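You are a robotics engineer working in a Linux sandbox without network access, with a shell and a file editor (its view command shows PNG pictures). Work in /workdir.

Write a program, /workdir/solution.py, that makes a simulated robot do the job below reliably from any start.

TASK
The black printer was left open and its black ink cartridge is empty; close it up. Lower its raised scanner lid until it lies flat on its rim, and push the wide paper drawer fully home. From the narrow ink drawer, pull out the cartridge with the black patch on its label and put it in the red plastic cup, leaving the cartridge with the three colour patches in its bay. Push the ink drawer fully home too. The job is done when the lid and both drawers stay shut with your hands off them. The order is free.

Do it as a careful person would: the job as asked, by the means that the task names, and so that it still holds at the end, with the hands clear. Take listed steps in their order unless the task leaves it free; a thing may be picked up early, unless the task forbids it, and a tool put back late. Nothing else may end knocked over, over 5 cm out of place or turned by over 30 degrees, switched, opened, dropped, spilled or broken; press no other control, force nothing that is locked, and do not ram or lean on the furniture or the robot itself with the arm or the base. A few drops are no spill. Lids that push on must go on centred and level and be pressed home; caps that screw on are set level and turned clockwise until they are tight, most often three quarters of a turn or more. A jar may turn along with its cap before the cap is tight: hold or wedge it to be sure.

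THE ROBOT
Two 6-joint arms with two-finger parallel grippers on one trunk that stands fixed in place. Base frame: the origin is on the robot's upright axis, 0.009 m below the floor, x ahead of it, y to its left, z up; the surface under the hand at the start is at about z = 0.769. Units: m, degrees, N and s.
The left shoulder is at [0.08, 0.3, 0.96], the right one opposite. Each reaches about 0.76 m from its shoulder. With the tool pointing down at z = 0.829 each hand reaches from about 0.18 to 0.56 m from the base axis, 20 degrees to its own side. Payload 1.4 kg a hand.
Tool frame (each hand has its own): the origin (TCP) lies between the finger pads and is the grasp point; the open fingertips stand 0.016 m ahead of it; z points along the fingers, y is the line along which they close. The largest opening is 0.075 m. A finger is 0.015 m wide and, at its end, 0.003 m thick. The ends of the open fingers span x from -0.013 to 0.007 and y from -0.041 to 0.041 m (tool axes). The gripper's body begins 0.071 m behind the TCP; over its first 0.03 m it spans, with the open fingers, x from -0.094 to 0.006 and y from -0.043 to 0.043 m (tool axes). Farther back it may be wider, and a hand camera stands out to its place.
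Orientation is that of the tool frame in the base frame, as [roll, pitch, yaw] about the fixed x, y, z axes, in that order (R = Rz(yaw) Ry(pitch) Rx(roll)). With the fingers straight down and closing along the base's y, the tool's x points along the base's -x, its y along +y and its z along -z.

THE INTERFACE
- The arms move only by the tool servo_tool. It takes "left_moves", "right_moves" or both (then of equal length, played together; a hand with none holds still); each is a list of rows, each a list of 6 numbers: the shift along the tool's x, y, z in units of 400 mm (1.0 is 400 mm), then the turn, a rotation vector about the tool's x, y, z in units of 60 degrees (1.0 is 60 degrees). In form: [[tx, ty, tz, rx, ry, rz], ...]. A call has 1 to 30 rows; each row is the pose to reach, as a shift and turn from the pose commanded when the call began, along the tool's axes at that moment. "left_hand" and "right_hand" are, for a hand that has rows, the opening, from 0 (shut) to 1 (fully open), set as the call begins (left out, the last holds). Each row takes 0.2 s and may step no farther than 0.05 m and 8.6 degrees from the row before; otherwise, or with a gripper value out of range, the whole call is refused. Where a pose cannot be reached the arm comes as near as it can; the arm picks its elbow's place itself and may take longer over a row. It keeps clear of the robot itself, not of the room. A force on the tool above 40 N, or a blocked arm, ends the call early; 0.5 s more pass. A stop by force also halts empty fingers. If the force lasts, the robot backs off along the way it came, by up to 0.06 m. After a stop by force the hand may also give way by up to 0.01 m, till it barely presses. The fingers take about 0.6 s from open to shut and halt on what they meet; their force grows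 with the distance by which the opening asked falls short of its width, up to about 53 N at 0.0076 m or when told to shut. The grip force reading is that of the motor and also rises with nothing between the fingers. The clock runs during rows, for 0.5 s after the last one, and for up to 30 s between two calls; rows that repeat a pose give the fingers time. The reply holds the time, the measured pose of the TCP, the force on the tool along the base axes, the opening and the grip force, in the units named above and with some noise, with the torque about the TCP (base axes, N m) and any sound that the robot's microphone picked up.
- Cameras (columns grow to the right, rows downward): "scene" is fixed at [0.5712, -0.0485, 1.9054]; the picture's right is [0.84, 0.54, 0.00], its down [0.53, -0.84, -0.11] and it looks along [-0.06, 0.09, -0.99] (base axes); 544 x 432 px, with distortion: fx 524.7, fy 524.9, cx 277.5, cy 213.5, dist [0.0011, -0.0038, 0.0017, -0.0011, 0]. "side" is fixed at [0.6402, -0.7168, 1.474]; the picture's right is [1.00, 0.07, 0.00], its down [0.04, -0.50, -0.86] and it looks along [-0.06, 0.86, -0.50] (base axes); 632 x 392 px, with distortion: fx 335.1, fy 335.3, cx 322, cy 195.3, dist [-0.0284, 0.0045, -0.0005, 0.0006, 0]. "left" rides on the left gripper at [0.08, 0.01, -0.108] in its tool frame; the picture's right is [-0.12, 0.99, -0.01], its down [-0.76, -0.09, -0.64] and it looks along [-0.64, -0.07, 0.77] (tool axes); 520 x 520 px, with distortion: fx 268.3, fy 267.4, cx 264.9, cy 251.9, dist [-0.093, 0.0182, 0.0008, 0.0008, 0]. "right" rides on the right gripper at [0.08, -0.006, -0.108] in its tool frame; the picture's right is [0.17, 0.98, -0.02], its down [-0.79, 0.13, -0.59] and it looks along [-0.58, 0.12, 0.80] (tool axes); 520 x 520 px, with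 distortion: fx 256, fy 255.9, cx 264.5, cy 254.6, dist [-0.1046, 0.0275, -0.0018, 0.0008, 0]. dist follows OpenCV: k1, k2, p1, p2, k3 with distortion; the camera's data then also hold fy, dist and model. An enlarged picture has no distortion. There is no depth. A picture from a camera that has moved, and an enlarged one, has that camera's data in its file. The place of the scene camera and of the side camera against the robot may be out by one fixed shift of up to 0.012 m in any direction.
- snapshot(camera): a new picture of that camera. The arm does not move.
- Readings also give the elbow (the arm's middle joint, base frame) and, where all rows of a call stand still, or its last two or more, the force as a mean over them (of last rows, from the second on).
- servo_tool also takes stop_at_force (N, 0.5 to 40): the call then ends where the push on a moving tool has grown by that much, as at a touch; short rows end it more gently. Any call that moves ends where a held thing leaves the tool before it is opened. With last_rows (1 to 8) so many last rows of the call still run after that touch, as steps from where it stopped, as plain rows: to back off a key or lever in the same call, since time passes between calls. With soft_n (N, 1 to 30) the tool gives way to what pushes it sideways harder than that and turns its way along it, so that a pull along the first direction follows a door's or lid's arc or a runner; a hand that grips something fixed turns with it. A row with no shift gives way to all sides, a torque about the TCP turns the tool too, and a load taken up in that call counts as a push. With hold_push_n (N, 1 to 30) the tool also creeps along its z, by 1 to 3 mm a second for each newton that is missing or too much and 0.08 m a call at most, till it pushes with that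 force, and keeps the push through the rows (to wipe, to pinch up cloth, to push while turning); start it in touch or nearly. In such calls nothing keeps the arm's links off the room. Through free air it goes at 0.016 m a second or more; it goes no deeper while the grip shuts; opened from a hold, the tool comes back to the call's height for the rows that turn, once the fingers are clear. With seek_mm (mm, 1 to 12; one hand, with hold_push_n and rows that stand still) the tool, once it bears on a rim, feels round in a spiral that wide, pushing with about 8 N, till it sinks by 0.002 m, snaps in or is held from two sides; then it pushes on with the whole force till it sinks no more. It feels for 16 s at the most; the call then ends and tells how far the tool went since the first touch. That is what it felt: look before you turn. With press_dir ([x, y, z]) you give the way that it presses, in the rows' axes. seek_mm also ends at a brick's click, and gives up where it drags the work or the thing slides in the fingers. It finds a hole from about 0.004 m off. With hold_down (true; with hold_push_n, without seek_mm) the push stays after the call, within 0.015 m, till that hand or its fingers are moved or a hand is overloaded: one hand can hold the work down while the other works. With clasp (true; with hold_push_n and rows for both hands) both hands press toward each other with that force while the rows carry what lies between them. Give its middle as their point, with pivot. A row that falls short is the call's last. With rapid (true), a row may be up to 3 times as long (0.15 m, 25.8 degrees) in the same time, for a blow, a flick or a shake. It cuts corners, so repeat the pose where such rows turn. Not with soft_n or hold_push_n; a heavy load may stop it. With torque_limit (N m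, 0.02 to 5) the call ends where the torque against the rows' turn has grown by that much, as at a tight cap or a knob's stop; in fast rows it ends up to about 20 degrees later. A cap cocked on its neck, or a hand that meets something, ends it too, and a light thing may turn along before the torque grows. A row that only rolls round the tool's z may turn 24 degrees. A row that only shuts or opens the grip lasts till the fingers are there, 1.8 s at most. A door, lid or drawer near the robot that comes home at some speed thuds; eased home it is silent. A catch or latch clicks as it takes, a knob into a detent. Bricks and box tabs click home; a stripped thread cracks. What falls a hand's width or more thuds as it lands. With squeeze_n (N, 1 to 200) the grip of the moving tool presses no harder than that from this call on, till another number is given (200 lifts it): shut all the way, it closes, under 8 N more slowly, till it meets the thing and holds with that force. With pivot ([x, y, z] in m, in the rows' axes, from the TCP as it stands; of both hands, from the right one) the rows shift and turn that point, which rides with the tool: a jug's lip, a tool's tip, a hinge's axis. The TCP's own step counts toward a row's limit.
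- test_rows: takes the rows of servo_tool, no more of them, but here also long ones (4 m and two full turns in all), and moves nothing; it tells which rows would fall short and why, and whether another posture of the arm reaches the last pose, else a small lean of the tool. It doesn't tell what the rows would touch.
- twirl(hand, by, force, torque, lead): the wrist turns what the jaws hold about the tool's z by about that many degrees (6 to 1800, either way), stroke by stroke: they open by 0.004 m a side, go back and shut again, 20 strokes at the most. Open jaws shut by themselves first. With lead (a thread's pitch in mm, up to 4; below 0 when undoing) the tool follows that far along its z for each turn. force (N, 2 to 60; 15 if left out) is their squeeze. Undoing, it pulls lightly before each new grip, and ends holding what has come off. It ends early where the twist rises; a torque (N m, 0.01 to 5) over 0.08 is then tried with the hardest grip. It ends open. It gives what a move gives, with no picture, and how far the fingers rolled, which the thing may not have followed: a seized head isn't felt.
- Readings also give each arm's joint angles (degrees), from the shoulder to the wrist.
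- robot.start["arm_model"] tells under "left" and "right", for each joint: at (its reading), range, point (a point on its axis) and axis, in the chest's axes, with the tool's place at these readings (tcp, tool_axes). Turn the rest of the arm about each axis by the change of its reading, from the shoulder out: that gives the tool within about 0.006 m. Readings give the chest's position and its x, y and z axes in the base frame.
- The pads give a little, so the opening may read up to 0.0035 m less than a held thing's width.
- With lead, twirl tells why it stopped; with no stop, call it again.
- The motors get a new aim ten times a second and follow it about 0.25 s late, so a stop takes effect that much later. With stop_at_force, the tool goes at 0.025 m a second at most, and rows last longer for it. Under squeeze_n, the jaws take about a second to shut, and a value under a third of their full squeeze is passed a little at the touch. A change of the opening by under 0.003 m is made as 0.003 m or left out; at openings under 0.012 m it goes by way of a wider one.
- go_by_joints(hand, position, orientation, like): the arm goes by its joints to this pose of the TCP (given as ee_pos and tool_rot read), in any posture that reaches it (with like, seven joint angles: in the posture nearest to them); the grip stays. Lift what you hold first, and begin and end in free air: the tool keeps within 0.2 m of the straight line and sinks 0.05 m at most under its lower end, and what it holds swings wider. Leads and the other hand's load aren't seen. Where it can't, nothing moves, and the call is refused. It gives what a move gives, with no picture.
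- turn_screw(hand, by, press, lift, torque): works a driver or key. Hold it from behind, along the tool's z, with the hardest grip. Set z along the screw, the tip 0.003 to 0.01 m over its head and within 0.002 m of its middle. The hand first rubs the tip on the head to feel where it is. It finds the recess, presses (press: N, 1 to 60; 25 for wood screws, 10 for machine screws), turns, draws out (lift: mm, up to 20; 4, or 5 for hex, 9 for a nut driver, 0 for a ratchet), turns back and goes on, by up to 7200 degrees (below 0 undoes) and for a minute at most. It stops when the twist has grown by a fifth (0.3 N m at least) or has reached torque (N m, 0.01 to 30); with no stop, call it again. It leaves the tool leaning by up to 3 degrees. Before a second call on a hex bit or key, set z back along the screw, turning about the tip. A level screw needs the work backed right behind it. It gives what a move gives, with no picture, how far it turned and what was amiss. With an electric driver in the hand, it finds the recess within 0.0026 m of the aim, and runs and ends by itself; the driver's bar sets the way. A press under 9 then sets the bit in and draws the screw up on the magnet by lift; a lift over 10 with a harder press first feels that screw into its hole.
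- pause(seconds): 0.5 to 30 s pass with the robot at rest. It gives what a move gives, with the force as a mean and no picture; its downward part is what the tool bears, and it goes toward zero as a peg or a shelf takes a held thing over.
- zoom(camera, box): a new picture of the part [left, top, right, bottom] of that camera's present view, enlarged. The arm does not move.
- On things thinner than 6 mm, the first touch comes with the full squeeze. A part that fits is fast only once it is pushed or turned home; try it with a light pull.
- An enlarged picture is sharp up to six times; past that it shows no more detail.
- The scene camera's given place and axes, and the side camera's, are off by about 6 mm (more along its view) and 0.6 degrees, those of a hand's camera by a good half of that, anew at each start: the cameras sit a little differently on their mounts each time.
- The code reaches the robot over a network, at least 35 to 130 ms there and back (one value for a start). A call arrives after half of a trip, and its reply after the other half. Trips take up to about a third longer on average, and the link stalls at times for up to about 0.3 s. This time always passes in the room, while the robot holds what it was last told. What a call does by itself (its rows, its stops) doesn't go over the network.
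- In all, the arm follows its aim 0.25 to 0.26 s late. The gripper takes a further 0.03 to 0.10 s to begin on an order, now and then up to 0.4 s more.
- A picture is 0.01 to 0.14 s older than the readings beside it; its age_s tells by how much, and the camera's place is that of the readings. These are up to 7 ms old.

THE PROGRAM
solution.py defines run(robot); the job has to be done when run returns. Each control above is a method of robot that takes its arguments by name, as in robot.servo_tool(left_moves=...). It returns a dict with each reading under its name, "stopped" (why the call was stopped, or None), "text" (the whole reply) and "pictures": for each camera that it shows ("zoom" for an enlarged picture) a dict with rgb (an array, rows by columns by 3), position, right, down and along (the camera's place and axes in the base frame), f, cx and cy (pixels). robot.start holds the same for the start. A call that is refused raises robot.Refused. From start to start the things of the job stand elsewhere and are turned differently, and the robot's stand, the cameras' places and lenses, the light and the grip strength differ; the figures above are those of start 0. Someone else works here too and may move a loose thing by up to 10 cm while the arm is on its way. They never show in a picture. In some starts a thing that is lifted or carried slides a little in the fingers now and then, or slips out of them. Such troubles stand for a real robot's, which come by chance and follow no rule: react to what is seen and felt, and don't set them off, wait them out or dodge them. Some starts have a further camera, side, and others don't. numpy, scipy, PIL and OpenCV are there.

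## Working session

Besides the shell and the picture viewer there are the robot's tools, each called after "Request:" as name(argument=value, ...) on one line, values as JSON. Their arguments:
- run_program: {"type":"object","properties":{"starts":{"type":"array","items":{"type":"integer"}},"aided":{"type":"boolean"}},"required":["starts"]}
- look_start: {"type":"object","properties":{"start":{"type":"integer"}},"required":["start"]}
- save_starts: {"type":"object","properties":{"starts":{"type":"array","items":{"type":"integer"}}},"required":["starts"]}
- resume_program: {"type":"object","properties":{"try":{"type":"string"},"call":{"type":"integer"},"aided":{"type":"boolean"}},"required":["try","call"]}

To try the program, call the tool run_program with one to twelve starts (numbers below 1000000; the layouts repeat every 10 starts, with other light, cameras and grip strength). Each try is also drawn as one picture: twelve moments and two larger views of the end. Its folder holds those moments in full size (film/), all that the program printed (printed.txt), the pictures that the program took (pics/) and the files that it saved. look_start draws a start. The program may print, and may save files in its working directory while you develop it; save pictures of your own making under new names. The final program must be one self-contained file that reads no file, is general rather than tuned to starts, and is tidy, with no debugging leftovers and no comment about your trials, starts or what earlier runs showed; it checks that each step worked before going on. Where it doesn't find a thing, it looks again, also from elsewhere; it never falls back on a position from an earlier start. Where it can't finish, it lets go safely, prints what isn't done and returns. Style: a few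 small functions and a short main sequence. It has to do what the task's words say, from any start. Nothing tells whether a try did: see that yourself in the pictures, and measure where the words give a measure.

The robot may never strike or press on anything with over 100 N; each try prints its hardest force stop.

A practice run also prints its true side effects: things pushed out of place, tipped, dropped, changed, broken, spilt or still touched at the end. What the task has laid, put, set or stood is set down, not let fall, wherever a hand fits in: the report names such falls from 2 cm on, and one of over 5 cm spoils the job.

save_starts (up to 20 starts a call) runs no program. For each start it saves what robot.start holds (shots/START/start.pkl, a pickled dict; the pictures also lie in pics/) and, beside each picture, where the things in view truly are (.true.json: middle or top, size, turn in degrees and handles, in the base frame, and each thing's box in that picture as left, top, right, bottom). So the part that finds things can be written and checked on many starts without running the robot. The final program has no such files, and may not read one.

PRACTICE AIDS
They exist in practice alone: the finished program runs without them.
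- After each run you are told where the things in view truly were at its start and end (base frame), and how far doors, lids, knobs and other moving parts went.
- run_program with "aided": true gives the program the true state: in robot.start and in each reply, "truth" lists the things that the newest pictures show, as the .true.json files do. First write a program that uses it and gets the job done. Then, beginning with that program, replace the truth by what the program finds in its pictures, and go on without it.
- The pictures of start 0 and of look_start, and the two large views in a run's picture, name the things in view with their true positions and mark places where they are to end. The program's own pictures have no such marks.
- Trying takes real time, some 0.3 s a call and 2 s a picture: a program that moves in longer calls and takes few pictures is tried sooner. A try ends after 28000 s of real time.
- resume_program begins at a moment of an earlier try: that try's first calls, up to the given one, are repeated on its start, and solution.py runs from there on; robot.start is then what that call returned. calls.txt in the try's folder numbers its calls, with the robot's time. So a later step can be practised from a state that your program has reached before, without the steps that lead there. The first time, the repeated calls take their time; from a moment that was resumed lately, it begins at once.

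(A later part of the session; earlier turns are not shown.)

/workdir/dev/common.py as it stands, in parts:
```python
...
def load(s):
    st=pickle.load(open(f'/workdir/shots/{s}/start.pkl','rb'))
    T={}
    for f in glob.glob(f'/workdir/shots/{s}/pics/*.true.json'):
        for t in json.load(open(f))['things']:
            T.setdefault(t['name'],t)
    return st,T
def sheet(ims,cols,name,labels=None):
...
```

Request:
run_program(starts=[6755,7866,8977,9088,10199])

```text
start 6755: the program ran to its end; ended at 208 s after 119 calls; force stops 0; side effects: none; picture: runs/041_start6755/film.png
truly, at the start (base frame, m): printer scanner lid middle [0.397, 0.694, 0.999], turned to 35.5 degrees (shut 0.0, open 70.0); printer paper drawer middle [0.313, 0.594, 0.778], slid to 0.08 (shut 0.0, open 0.29); black ink cartridge middle [0.352, 0.421, 0.811], turned 140.0 degrees; plastic cup middle [0.371, 0.232, 0.803], turned -121.0 degrees; printer ink drawer middle [0.367, 0.415, 0.8], slid to 0.1 (shut 0.0, open 0.1); colour ink cartridge middle [0.376, 0.401, 0.811], turned -40.0 degrees; printer head clean key middle [0.282, 0.514, 0.875], slid to -0.0 (shut 0.0, open 0.003); printer test page key middle [0.261, 0.532, 0.875], slid to -0.0 (shut 0.0, open 0.003); printer scan key middle [0.239, 0.55, 0.875], slid to -0.0 (shut 0.0, open 0.003); printer photo key middle [0.218, 0.568, 0.875], slid to -0.0 (shut 0.0, open 0.003); stack of copy paper middle [0.319, 0.6, 0.782], turned -40.0 degrees; printer copy key middle [0.197, 0.586, 0.875], slid to -0.0 (shut 0.0, open 0.003); desk pencil drawer middle [0.656, 0.119, 0.698], slid to 0.0 (shut 0.0, open 0.28); printer power key middle [0.175, 0.604, 0.875], slid to -0.0 (shut 0.0, open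 0.003); printer middle [0.369, 0.66, 0.832], turned -40.0 degrees; perforated monitor riser middle [0.791, 0.294, 0.82], turned -57.0 degrees
truly, at the end (base frame, m): printer scanner lid middle [0.377, 0.67, 0.905], turned to -0.0 degrees (shut 0.0, open 70.0); printer paper drawer middle [0.365, 0.655, 0.778], slid to 0.0 (shut 0.0, open 0.29); black ink cartridge middle [0.367, 0.228, 0.821], turned 138.0 degrees; plastic cup middle [0.367, 0.228, 0.803], turned -121.0 degrees; printer ink drawer middle [0.431, 0.491, 0.8], slid to 0.0 (shut 0.0, open 0.1); printer head clean key middle [0.282, 0.514, 0.875], slid to -0.0 (shut 0.0, open 0.003); printer test page key middle [0.261, 0.532, 0.875], slid to -0.0 (shut 0.0, open 0.003); printer scan key middle [0.239, 0.55, 0.875], slid to -0.0 (shut 0.0, open 0.003); printer photo key middle [0.218, 0.568, 0.875], slid to -0.0 (shut 0.0, open 0.003); printer copy key middle [0.197, 0.586, 0.875], slid to -0.0 (shut 0.0, open 0.003); printer power key middle [0.175, 0.604, 0.875], slid to -0.0 (shut 0.0, open 0.003); colour ink cartridge middle [0.44, 0.478, 0.811], turned -40.0 degrees
truly, parts that move: printer scanner lid turns from 0 (shut) to 70 (open) degrees: 35.5 at the start, 0 to 35.5 on the way, -0 at the end; printer paper drawer slides from 0 (shut) to 290 (open) mm: 80 at the start, -0 to 80 on the way, 0 at the end; printer ink drawer slides from 0 (shut) to 100 (open) mm: 100 at the start, -0 to 100 on the way, 0 at the end; printer head clean key slides from 0 (shut) to 3 (open) mm: -0 at the start, -0 to -0 on the way, -0 at the end; printer test page key slides from 0 (shut) to 3 (open) mm: -0 at the start, -0 to -0 on the way, -0 at the end; printer scan key slides from 0 (shut) to 3 (open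) mm: -0 at the start, -0 to -0 on the way, -0 at the end; printer photo key slides from 0 (shut) to 3 (open) mm: -0 at the start, -0 to -0 on the way, -0 at the end; printer copy key slides from 0 (shut) to 3 (open) mm: -0 at the start, -0 to -0 on the way, -0 at the end
The printer is closed up and the cartridge is in the cup.

start 7866: the program ran to its end; ended at 233 s after 138 calls; force stops 0; side effects: none; picture: runs/041_start7866/film.png
truly, at the start (base frame, m): printer scanner lid middle [0.849, 0.1, 0.983], turned to 32.2 degrees (shut 0.0, open 70.0); printer paper drawer middle [0.725, 0.114, 0.77], slid to 0.08 (shut 0.0, open 0.29); black ink cartridge middle [0.602, -0.014, 0.803], turned 83.0 degrees; plastic cup middle [0.562, -0.233, 0.795], turned 107.0 degrees; printer ink drawer middle [0.605, -0.03, 0.793], slid to 0.1 (shut 0.0, open 0.1); power adapter middle [0.475, 0.409, 0.681], turned 172.0 degrees; printer power key middle [0.656, 0.235, 0.867], slid to -0.0 (shut 0.0, open 0.003); printer copy key middle [0.653, 0.207, 0.867], slid to -0.0 (shut 0.0, open 0.003); printer photo key middle [0.65, 0.179, 0.867], slid to -0.0 (shut 0.0, open 0.003); printer scan key middle [0.647, 0.152, 0.867], slid to -0.0 (shut 0.0, open 0.003); printer test page key middle [0.644, 0.124, 0.867], slid to -0.0 (shut 0.0, open 0.003); printer head clean key middle [0.64, 0.096, 0.867], slid to -0.0 (shut 0.0, open 0.003); black tape roll middle [0.608, 0.468, 0.682], turned -5.0 degrees; colour ink cartridge middle [0.599, -0.044, 0.803], turned -97.0 degrees; wooden plaque middle [0.499, 0.576, 0.672], turned -101.0 degrees; perforated monitor riser middle [0.735, -0.467, 0.814], turned -104.0 degrees
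truly, at the end (base frame, m): printer scanner lid middle [0.823, 0.103, 0.897], turned to -0.0 degrees (shut 0.0, open 70.0); printer paper drawer middle [0.804, 0.105, 0.77], slid to 0.0 (shut 0.0, open 0.29); black ink cartridge middle [0.559, -0.233, 0.812], turned 96.0 degrees; plastic cup middle [0.559, -0.233, 0.795], turned 108.0 degrees; printer ink drawer middle [0.704, -0.041, 0.793], slid to 0.0 (shut 0.0, open 0.1)
truly, parts that move: printer scanner lid turns from 0 (shut) to 70 (open) degrees: 32.2 at the start, -0 to 32.2 on the way, -0 at the end; printer paper drawer slides from 0 (shut) to 290 (open) mm: 80 at the start, -0 to 80 on the way, 0 at the end; printer ink drawer slides from 0 (shut) to 100 (open) mm: 100 at the start, 0 to 100 on the way, 0 at the end; printer power key slides from 0 (shut) to 3 (open) mm: -0 at the start, -0 to -0 on the way, -0 at the end; printer copy key slides from 0 (shut) to 3 (open) mm: -0 at the start, -0 to -0 on the way, -0 at the end; printer photo key slides from 0 (shut) to 3 (open) mm: -0 at the start, -0 to -0 on the way, -0 at the end; printer scan key slides from 0 (shut) to 3 (open) mm: -0 at the start, -0 to -0 on the way, -0 at the end; printer test page key slides from 0 (shut) to 3 (open) mm: -0 at the start, -0 to -0 on the way, -0 at the end
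The printer is closed up and the cartridge is in the cup.

start 8977: the program ran to its end; ended at 205 s after 130 calls; force stops 0; side effects: none; picture: runs/041_start8977/film.png
truly, at the start (base frame, m): printer scanner lid middle [0.766, 0.2, 0.99], turned to 32.3 degrees (shut 0.0, open 70.0); printer paper drawer middle [0.641, 0.194, 0.777], slid to 0.08 (shut 0.0, open 0.29); black ink cartridge middle [0.549, 0.047, 0.81], turned -87.0 degrees; plastic cup middle [0.51, -0.16, 0.801], turned 95.0 degrees; printer ink drawer middle [0.554, 0.032, 0.799], slid to 0.0925 (shut 0.0, open 0.1); printer power key middle [0.554, 0.301, 0.874], slid to -0.0 (shut 0.0, open 0.003); printer copy key middle [0.555, 0.273, 0.874], slid to -0.0 (shut 0.0, open 0.003); printer photo key middle [0.557, 0.245, 0.874], slid to -0.0 (shut 0.0, open 0.003); printer scan key middle [0.558, 0.218, 0.874], slid to -0.0 (shut 0.0, open 0.003); printer test page key middle [0.559, 0.19, 0.874], slid to -0.0 (shut 0.0, open 0.003); printer head clean key middle [0.561, 0.162, 0.874], slid to -0.0 (shut 0.0, open 0.003); power adapter middle [0.336, 0.444, 0.687], turned -176.0 degrees; stack of copy paper middle [0.649, 0.194, 0.781], turned -87.0 degrees; black tape roll middle [0.468, 0.524, 0.69], turned -176.0 degrees; colour ink cartridge middle [0.55, 0.017, 0.81], turned -87.0 degrees; printer output tray middle [0.704, 0.197, 0.802], slid to 0.0 (shut 0.0, open 0.15)
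truly, at the end (base frame, m): printer scanner lid middle [0.74, 0.199, 0.903], turned to -0.0 degrees (shut 0.0, open 70.0); printer paper drawer middle [0.721, 0.198, 0.777], slid to -0.0 (shut 0.0, open 0.29); black ink cartridge middle [0.509, -0.162, 0.82], turned -72.0 degrees; plastic cup middle [0.509, -0.161, 0.801], turned 95.0 degrees; printer ink drawer middle [0.646, 0.037, 0.799], slid to -0.0 (shut 0.0, open 0.1); printer power key middle [0.554, 0.301, 0.874], slid to -0.0 (shut 0.0, open 0.003); printer copy key middle [0.555, 0.273, 0.874], slid to -0.0 (shut 0.0, open 0.003); printer photo key middle [0.557, 0.245, 0.874], slid to -0.0 (shut 0.0, open 0.003); printer scan key middle [0.558, 0.218, 0.874], slid to -0.0 (shut 0.0, open 0.003); printer test page key middle [0.559, 0.19, 0.874], slid to -0.0 (shut 0.0, open 0.003); printer head clean key middle [0.561, 0.162, 0.874], slid to -0.0 (shut 0.0, open 0.003)
truly, parts that move: printer scanner lid turns from 0 (shut) to 70 (open) degrees: 32.3 at the start, -0 to 32.3 on the way, -0 at the end; printer paper drawer slides from 0 (shut) to 290 (open) mm: 80 at the start, -0 to 80 on the way, -0 at the end; printer ink drawer slides from 0 (shut) to 100 (open) mm: 92.5 at the start, -0 to 98.1 on the way, -0 at the end; printer power key slides from 0 (shut) to 3 (open) mm: -0 at the start, -0 to -0 on the way, -0 at the end; printer copy key slides from 0 (shut) to 3 (open) mm: -0 at the start, -0 to -0 on the way, -0 at the end; printer photo key slides from 0 (shut) to 3 (open) mm: -0 at the start, -0 to -0 on the way, -0 at the end; printer scan key slides from 0 (shut) to 3 (open) mm: -0 at the start, -0 to -0 on the way, -0 at the end; printer test page key slides from 0 (shut) to 3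 (open) mm: -0 at the start, -0 to -0 on the way, -0 at the end
The printer is closed up and the cartridge is in the cup.

start 9088: the program ran to its end; ended at 217 s after 125 calls; force stops 0; side effects: none; picture: runs/041_start9088/film.png
truly, at the start (base frame, m): printer scanner lid middle [0.383, 0.735, 0.991], turned to 34.2 degrees (shut 0.0, open 70.0); printer paper drawer middle [0.301, 0.637, 0.773], slid to 0.08 (shut 0.0, open 0.29); black ink cartridge middle [0.341, 0.464, 0.806], turned 140.0 degrees; plastic cup middle [0.398, 0.233, 0.797], turned 151.0 degrees; printer ink drawer middle [0.356, 0.457, 0.796], slid to 0.1 (shut 0.0, open 0.1); colour ink cartridge middle [0.365, 0.444, 0.806], turned -40.0 degrees; printer head clean key middle [0.27, 0.556, 0.87], slid to -0.0 (shut 0.0, open 0.003); printer test page key middle [0.249, 0.574, 0.87], slid to -0.0 (shut 0.0, open 0.003); printer scan key middle [0.227, 0.592, 0.87], slid to -0.0 (shut 0.0, open 0.003); desk pencil drawer middle [0.646, 0.163, 0.694], slid to 0.0 (shut 0.0, open 0.28); printer photo key middle [0.206, 0.61, 0.87], slid to -0.0 (shut 0.0, open 0.003); stack of copy paper middle [0.306, 0.643, 0.777], turned -40.0 degrees; perforated monitor riser middle [0.781, 0.325, 0.818], turned -30.0 degrees; printer copy key middle [0.184, 0.628, 0.87], slid to -0.0 (shut 0.0, open 0.003); printer power key middle [0.163, 0.646, 0.87], slid to -0.0 (shut 0.0, open 0.003); statement envelope middle [0.803, 0.347, 0.764], turned -40.0 degrees
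truly, at the end (base frame, m): printer scanner lid middle [0.365, 0.713, 0.9], turned to -0.0 degrees (shut 0.0, open 70.0); printer paper drawer middle [0.353, 0.698, 0.773], slid to 0.0 (shut 0.0, open 0.29); black ink cartridge middle [0.397, 0.235, 0.823], turned 47.0 degrees; plastic cup middle [0.396, 0.235, 0.797], turned 151.0 degrees; printer ink drawer middle [0.42, 0.534, 0.796], slid to 0.0 (shut 0.0, open 0.1); printer head clean key middle [0.27, 0.556, 0.87], slid to -0.0 (shut 0.0, open 0.003); printer test page key middle [0.249, 0.574, 0.87], slid to -0.0 (shut 0.0, open 0.003); printer scan key middle [0.227, 0.592, 0.87], slid to -0.0 (shut 0.0, open 0.003); printer photo key middle [0.206, 0.61, 0.87], slid to -0.0 (shut 0.0, open 0.003); printer copy key middle [0.184, 0.628, 0.87], slid to -0.0 (shut 0.0, open 0.003); colour ink cartridge middle [0.429, 0.521, 0.806], turned -40.0 degrees; printer power key middle [0.163, 0.646, 0.87], slid to -0.0 (shut 0.0, open 0.003)
truly, parts that move: printer scanner lid turns from 0 (shut) to 70 (open) degrees: 34.2 at the start, -0 to 34.2 on the way, -0 at the end; printer paper drawer slides from 0 (shut) to 290 (open) mm: 80 at the start, -0 to 80 on the way, 0 at the end; printer ink drawer slides from 0 (shut) to 100 (open) mm: 100 at the start, -0 to 100 on the way, 0 at the end; printer head clean key slides from 0 (shut) to 3 (open) mm: -0 at the start, -0 to -0 on the way, -0 at the end; printer test page key slides from 0 (shut) to 3 (open) mm: -0 at the start, -0 to -0 on the way, -0 at the end; printer scan key slides from 0 (shut) to 3 (open) mm: -0 at the start, -0 to -0 on the way, -0 at the end; desk pencil drawer slides from 0 (shut) to 280 (open) mm: 0 at the start, 0 to 0 on the way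, 0 at the end; printer photo key slides from 0 (shut) to 3 (open) mm: -0 at the start, -0 to -0 on the way, -0 at the end
The printer is closed up and the cartridge is in the cup.

start 10199: the program ran to its end; ended at 212 s after 134 calls; force stops 0; side effects: none; picture: runs/041_start10199/film.png
truly, at the start (base frame, m): printer scanner lid middle [0.817, -0.041, 0.965], turned to 25.1 degrees (shut 0.0, open 70.0); printer paper drawer middle [0.739, 0.044, 0.769], slid to 0.08 (shut 0.0, open 0.29); black ink cartridge middle [0.562, 0.027, 0.802], turned 43.0 degrees; plastic cup middle [0.346, -0.123, 0.795], turned -28.0 degrees; printer ink drawer middle [0.554, 0.013, 0.791], slid to 0.1 (shut 0.0, open 0.1); perforated monitor riser middle [0.438, -0.355, 0.812], turned -121.0 degrees; statement envelope middle [0.393, -0.413, 0.76], turned -155.0 degrees; printer cord middle [0.606, -0.509, 0.767]; colour ink cartridge middle [0.54, 0.006, 0.802], turned -137.0 degrees; printer head clean key middle [0.663, 0.085, 0.866], slid to -0.0 (shut 0.0, open 0.003); printer test page key middle [0.683, 0.104, 0.866], slid to -0.0 (shut 0.0, open 0.003); printer scan key middle [0.704, 0.123, 0.866], slid to -0.0 (shut 0.0, open 0.003); printer photo key middle [0.725, 0.142, 0.866], slid to -0.0 (shut 0.0, open 0.003); printer copy key middle [0.745, 0.161, 0.866], slid to -0.0 (shut 0.0, open 0.003); printer power key middle [0.766, 0.18, 0.866], slid to -0.0 (shut 0.0, open 0.003); power adapter middle [0.722, 0.433, 0.704], turned -80.0 degrees
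truly, at the end (base frame, m): printer scanner lid middle [0.806, -0.029, 0.896], turned to -0.0 degrees (shut 0.0, open 70.0); printer paper drawer middle [0.793, -0.015, 0.769], slid to 0.0 (shut 0.0, open 0.29); black ink cartridge middle [0.345, -0.122, 0.819], turned 26.0 degrees; plastic cup middle [0.345, -0.122, 0.795], turned -28.0 degrees; printer ink drawer middle [0.622, -0.06, 0.791], slid to 0.0 (shut 0.0, open 0.1); perforated monitor riser middle [0.438, -0.355, 0.812], turned -121.0 degrees; statement envelope middle [0.393, -0.413, 0.76], turned -155.0 degrees
truly, parts that move: printer scanner lid turns from 0 (shut) to 70 (open) degrees: 25.1 at the start, -0 to 25.1 on the way, -0 at the end; printer paper drawer slides from 0 (shut) to 290 (open) mm: 80 at the start, -0 to 80 on the way, 0 at the end; printer ink drawer slides from 0 (shut) to 100 (open) mm: 100 at the start, -0 to 100 on the way, 0 at the end; printer head clean key slides from 0 (shut) to 3 (open) mm: -0 at the start, -0 to -0 on the way, -0 at the end; printer test page key slides from 0 (shut) to 3 (open) mm: -0 at the start, -0 to -0 on the way, -0 at the end; printer scan key slides from 0 (shut) to 3 (open) mm: -0 at the start, -0 to -0 on the way, -0 at the end; printer photo key slides from 0 (shut) to 3 (open) mm: -0 at the start, -0 to -0 on the way, -0 at the end; printer copy key slides from 0 (shut) to 3 (open) mm: -0 at the start, -0 to -0 on the way, -0 at the end
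The printer is closed up and the cartridge is in the cup.
```

View /workdir/runs/040_start5644/film.png

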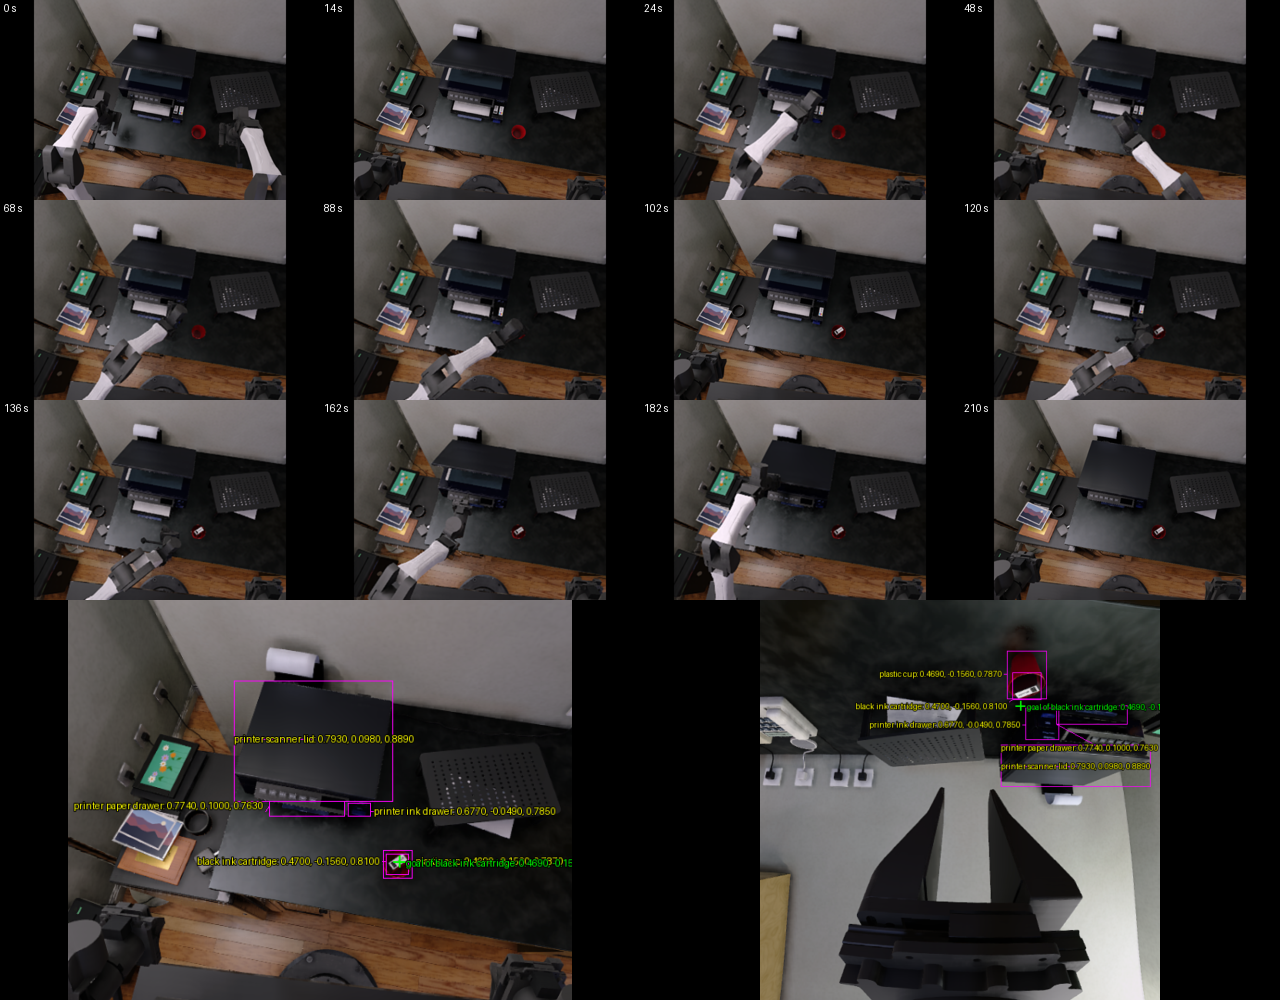

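```bash
cd /workdir/dev && cmp lib.py ../solution.py && echo same; python3 - <<'E'
from common import *
end={0:.825,1:.812,2:.818,3:.817,4:.810,5:.821,6:.812,7:.820,8:.823,9:.819}
for s in range(10):
    _,T=load(s); c=T['plastic cup']; k=T['black ink cartridge']
    rim=c['centre'][2]+c['size'][2]/2
    print(s,'rim %.3f'%rim,'middle under rim %.0f mm'%((rim-end[s])*1e3),{a:b for a,b in k.items() if 'goal' in a})
ims=[np.array(Image.open(f).convert('RGB'))[600:,68:572] for f in sorted(glob.glob('/workdir/runs/04[01]_*/film.png'),key=lambda f:f[-10])]
sheet([cv2.resize(i,None,fx=.62,fy=.62,interpolation=cv2.INTER_AREA) for i in ims],5,'a.png')
E
cat ../runs/04[01]_*/printed.txt | sort | uniq -c
```

```text
same
0 rim 0.837 middle under rim 12 mm {}
1 rim 0.833 middle under rim 21 mm {}
2 rim 0.834 middle under rim 16 mm {}
3 rim 0.834 middle under rim 17 mm {}
4 rim 0.821 middle under rim 11 mm {}
5 rim 0.838 middle under rim 17 mm {}
6 rim 0.830 middle under rim 18 mm {}
7 rim 0.836 middle under rim 16 mm {}
8 rim 0.831 middle under rim 8 mm {}
9 rim 0.831 middle under rim 12 mm {}
     10 The printer is closed up and the cartridge is in the cup.
```

View /workdir/tmp/a.png

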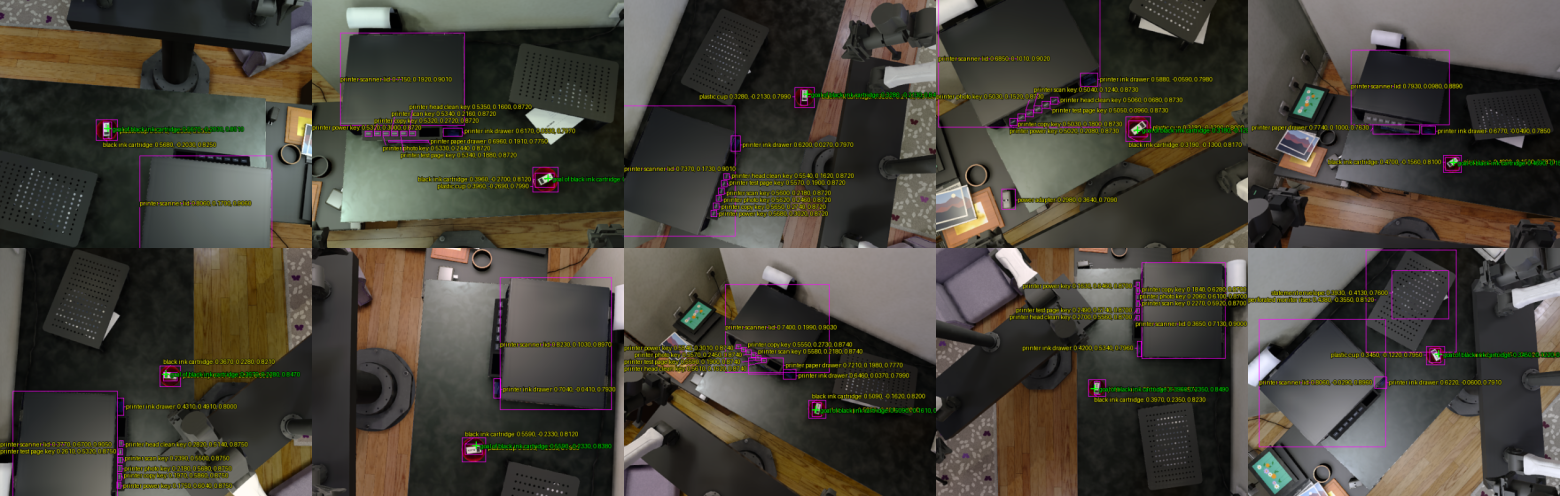

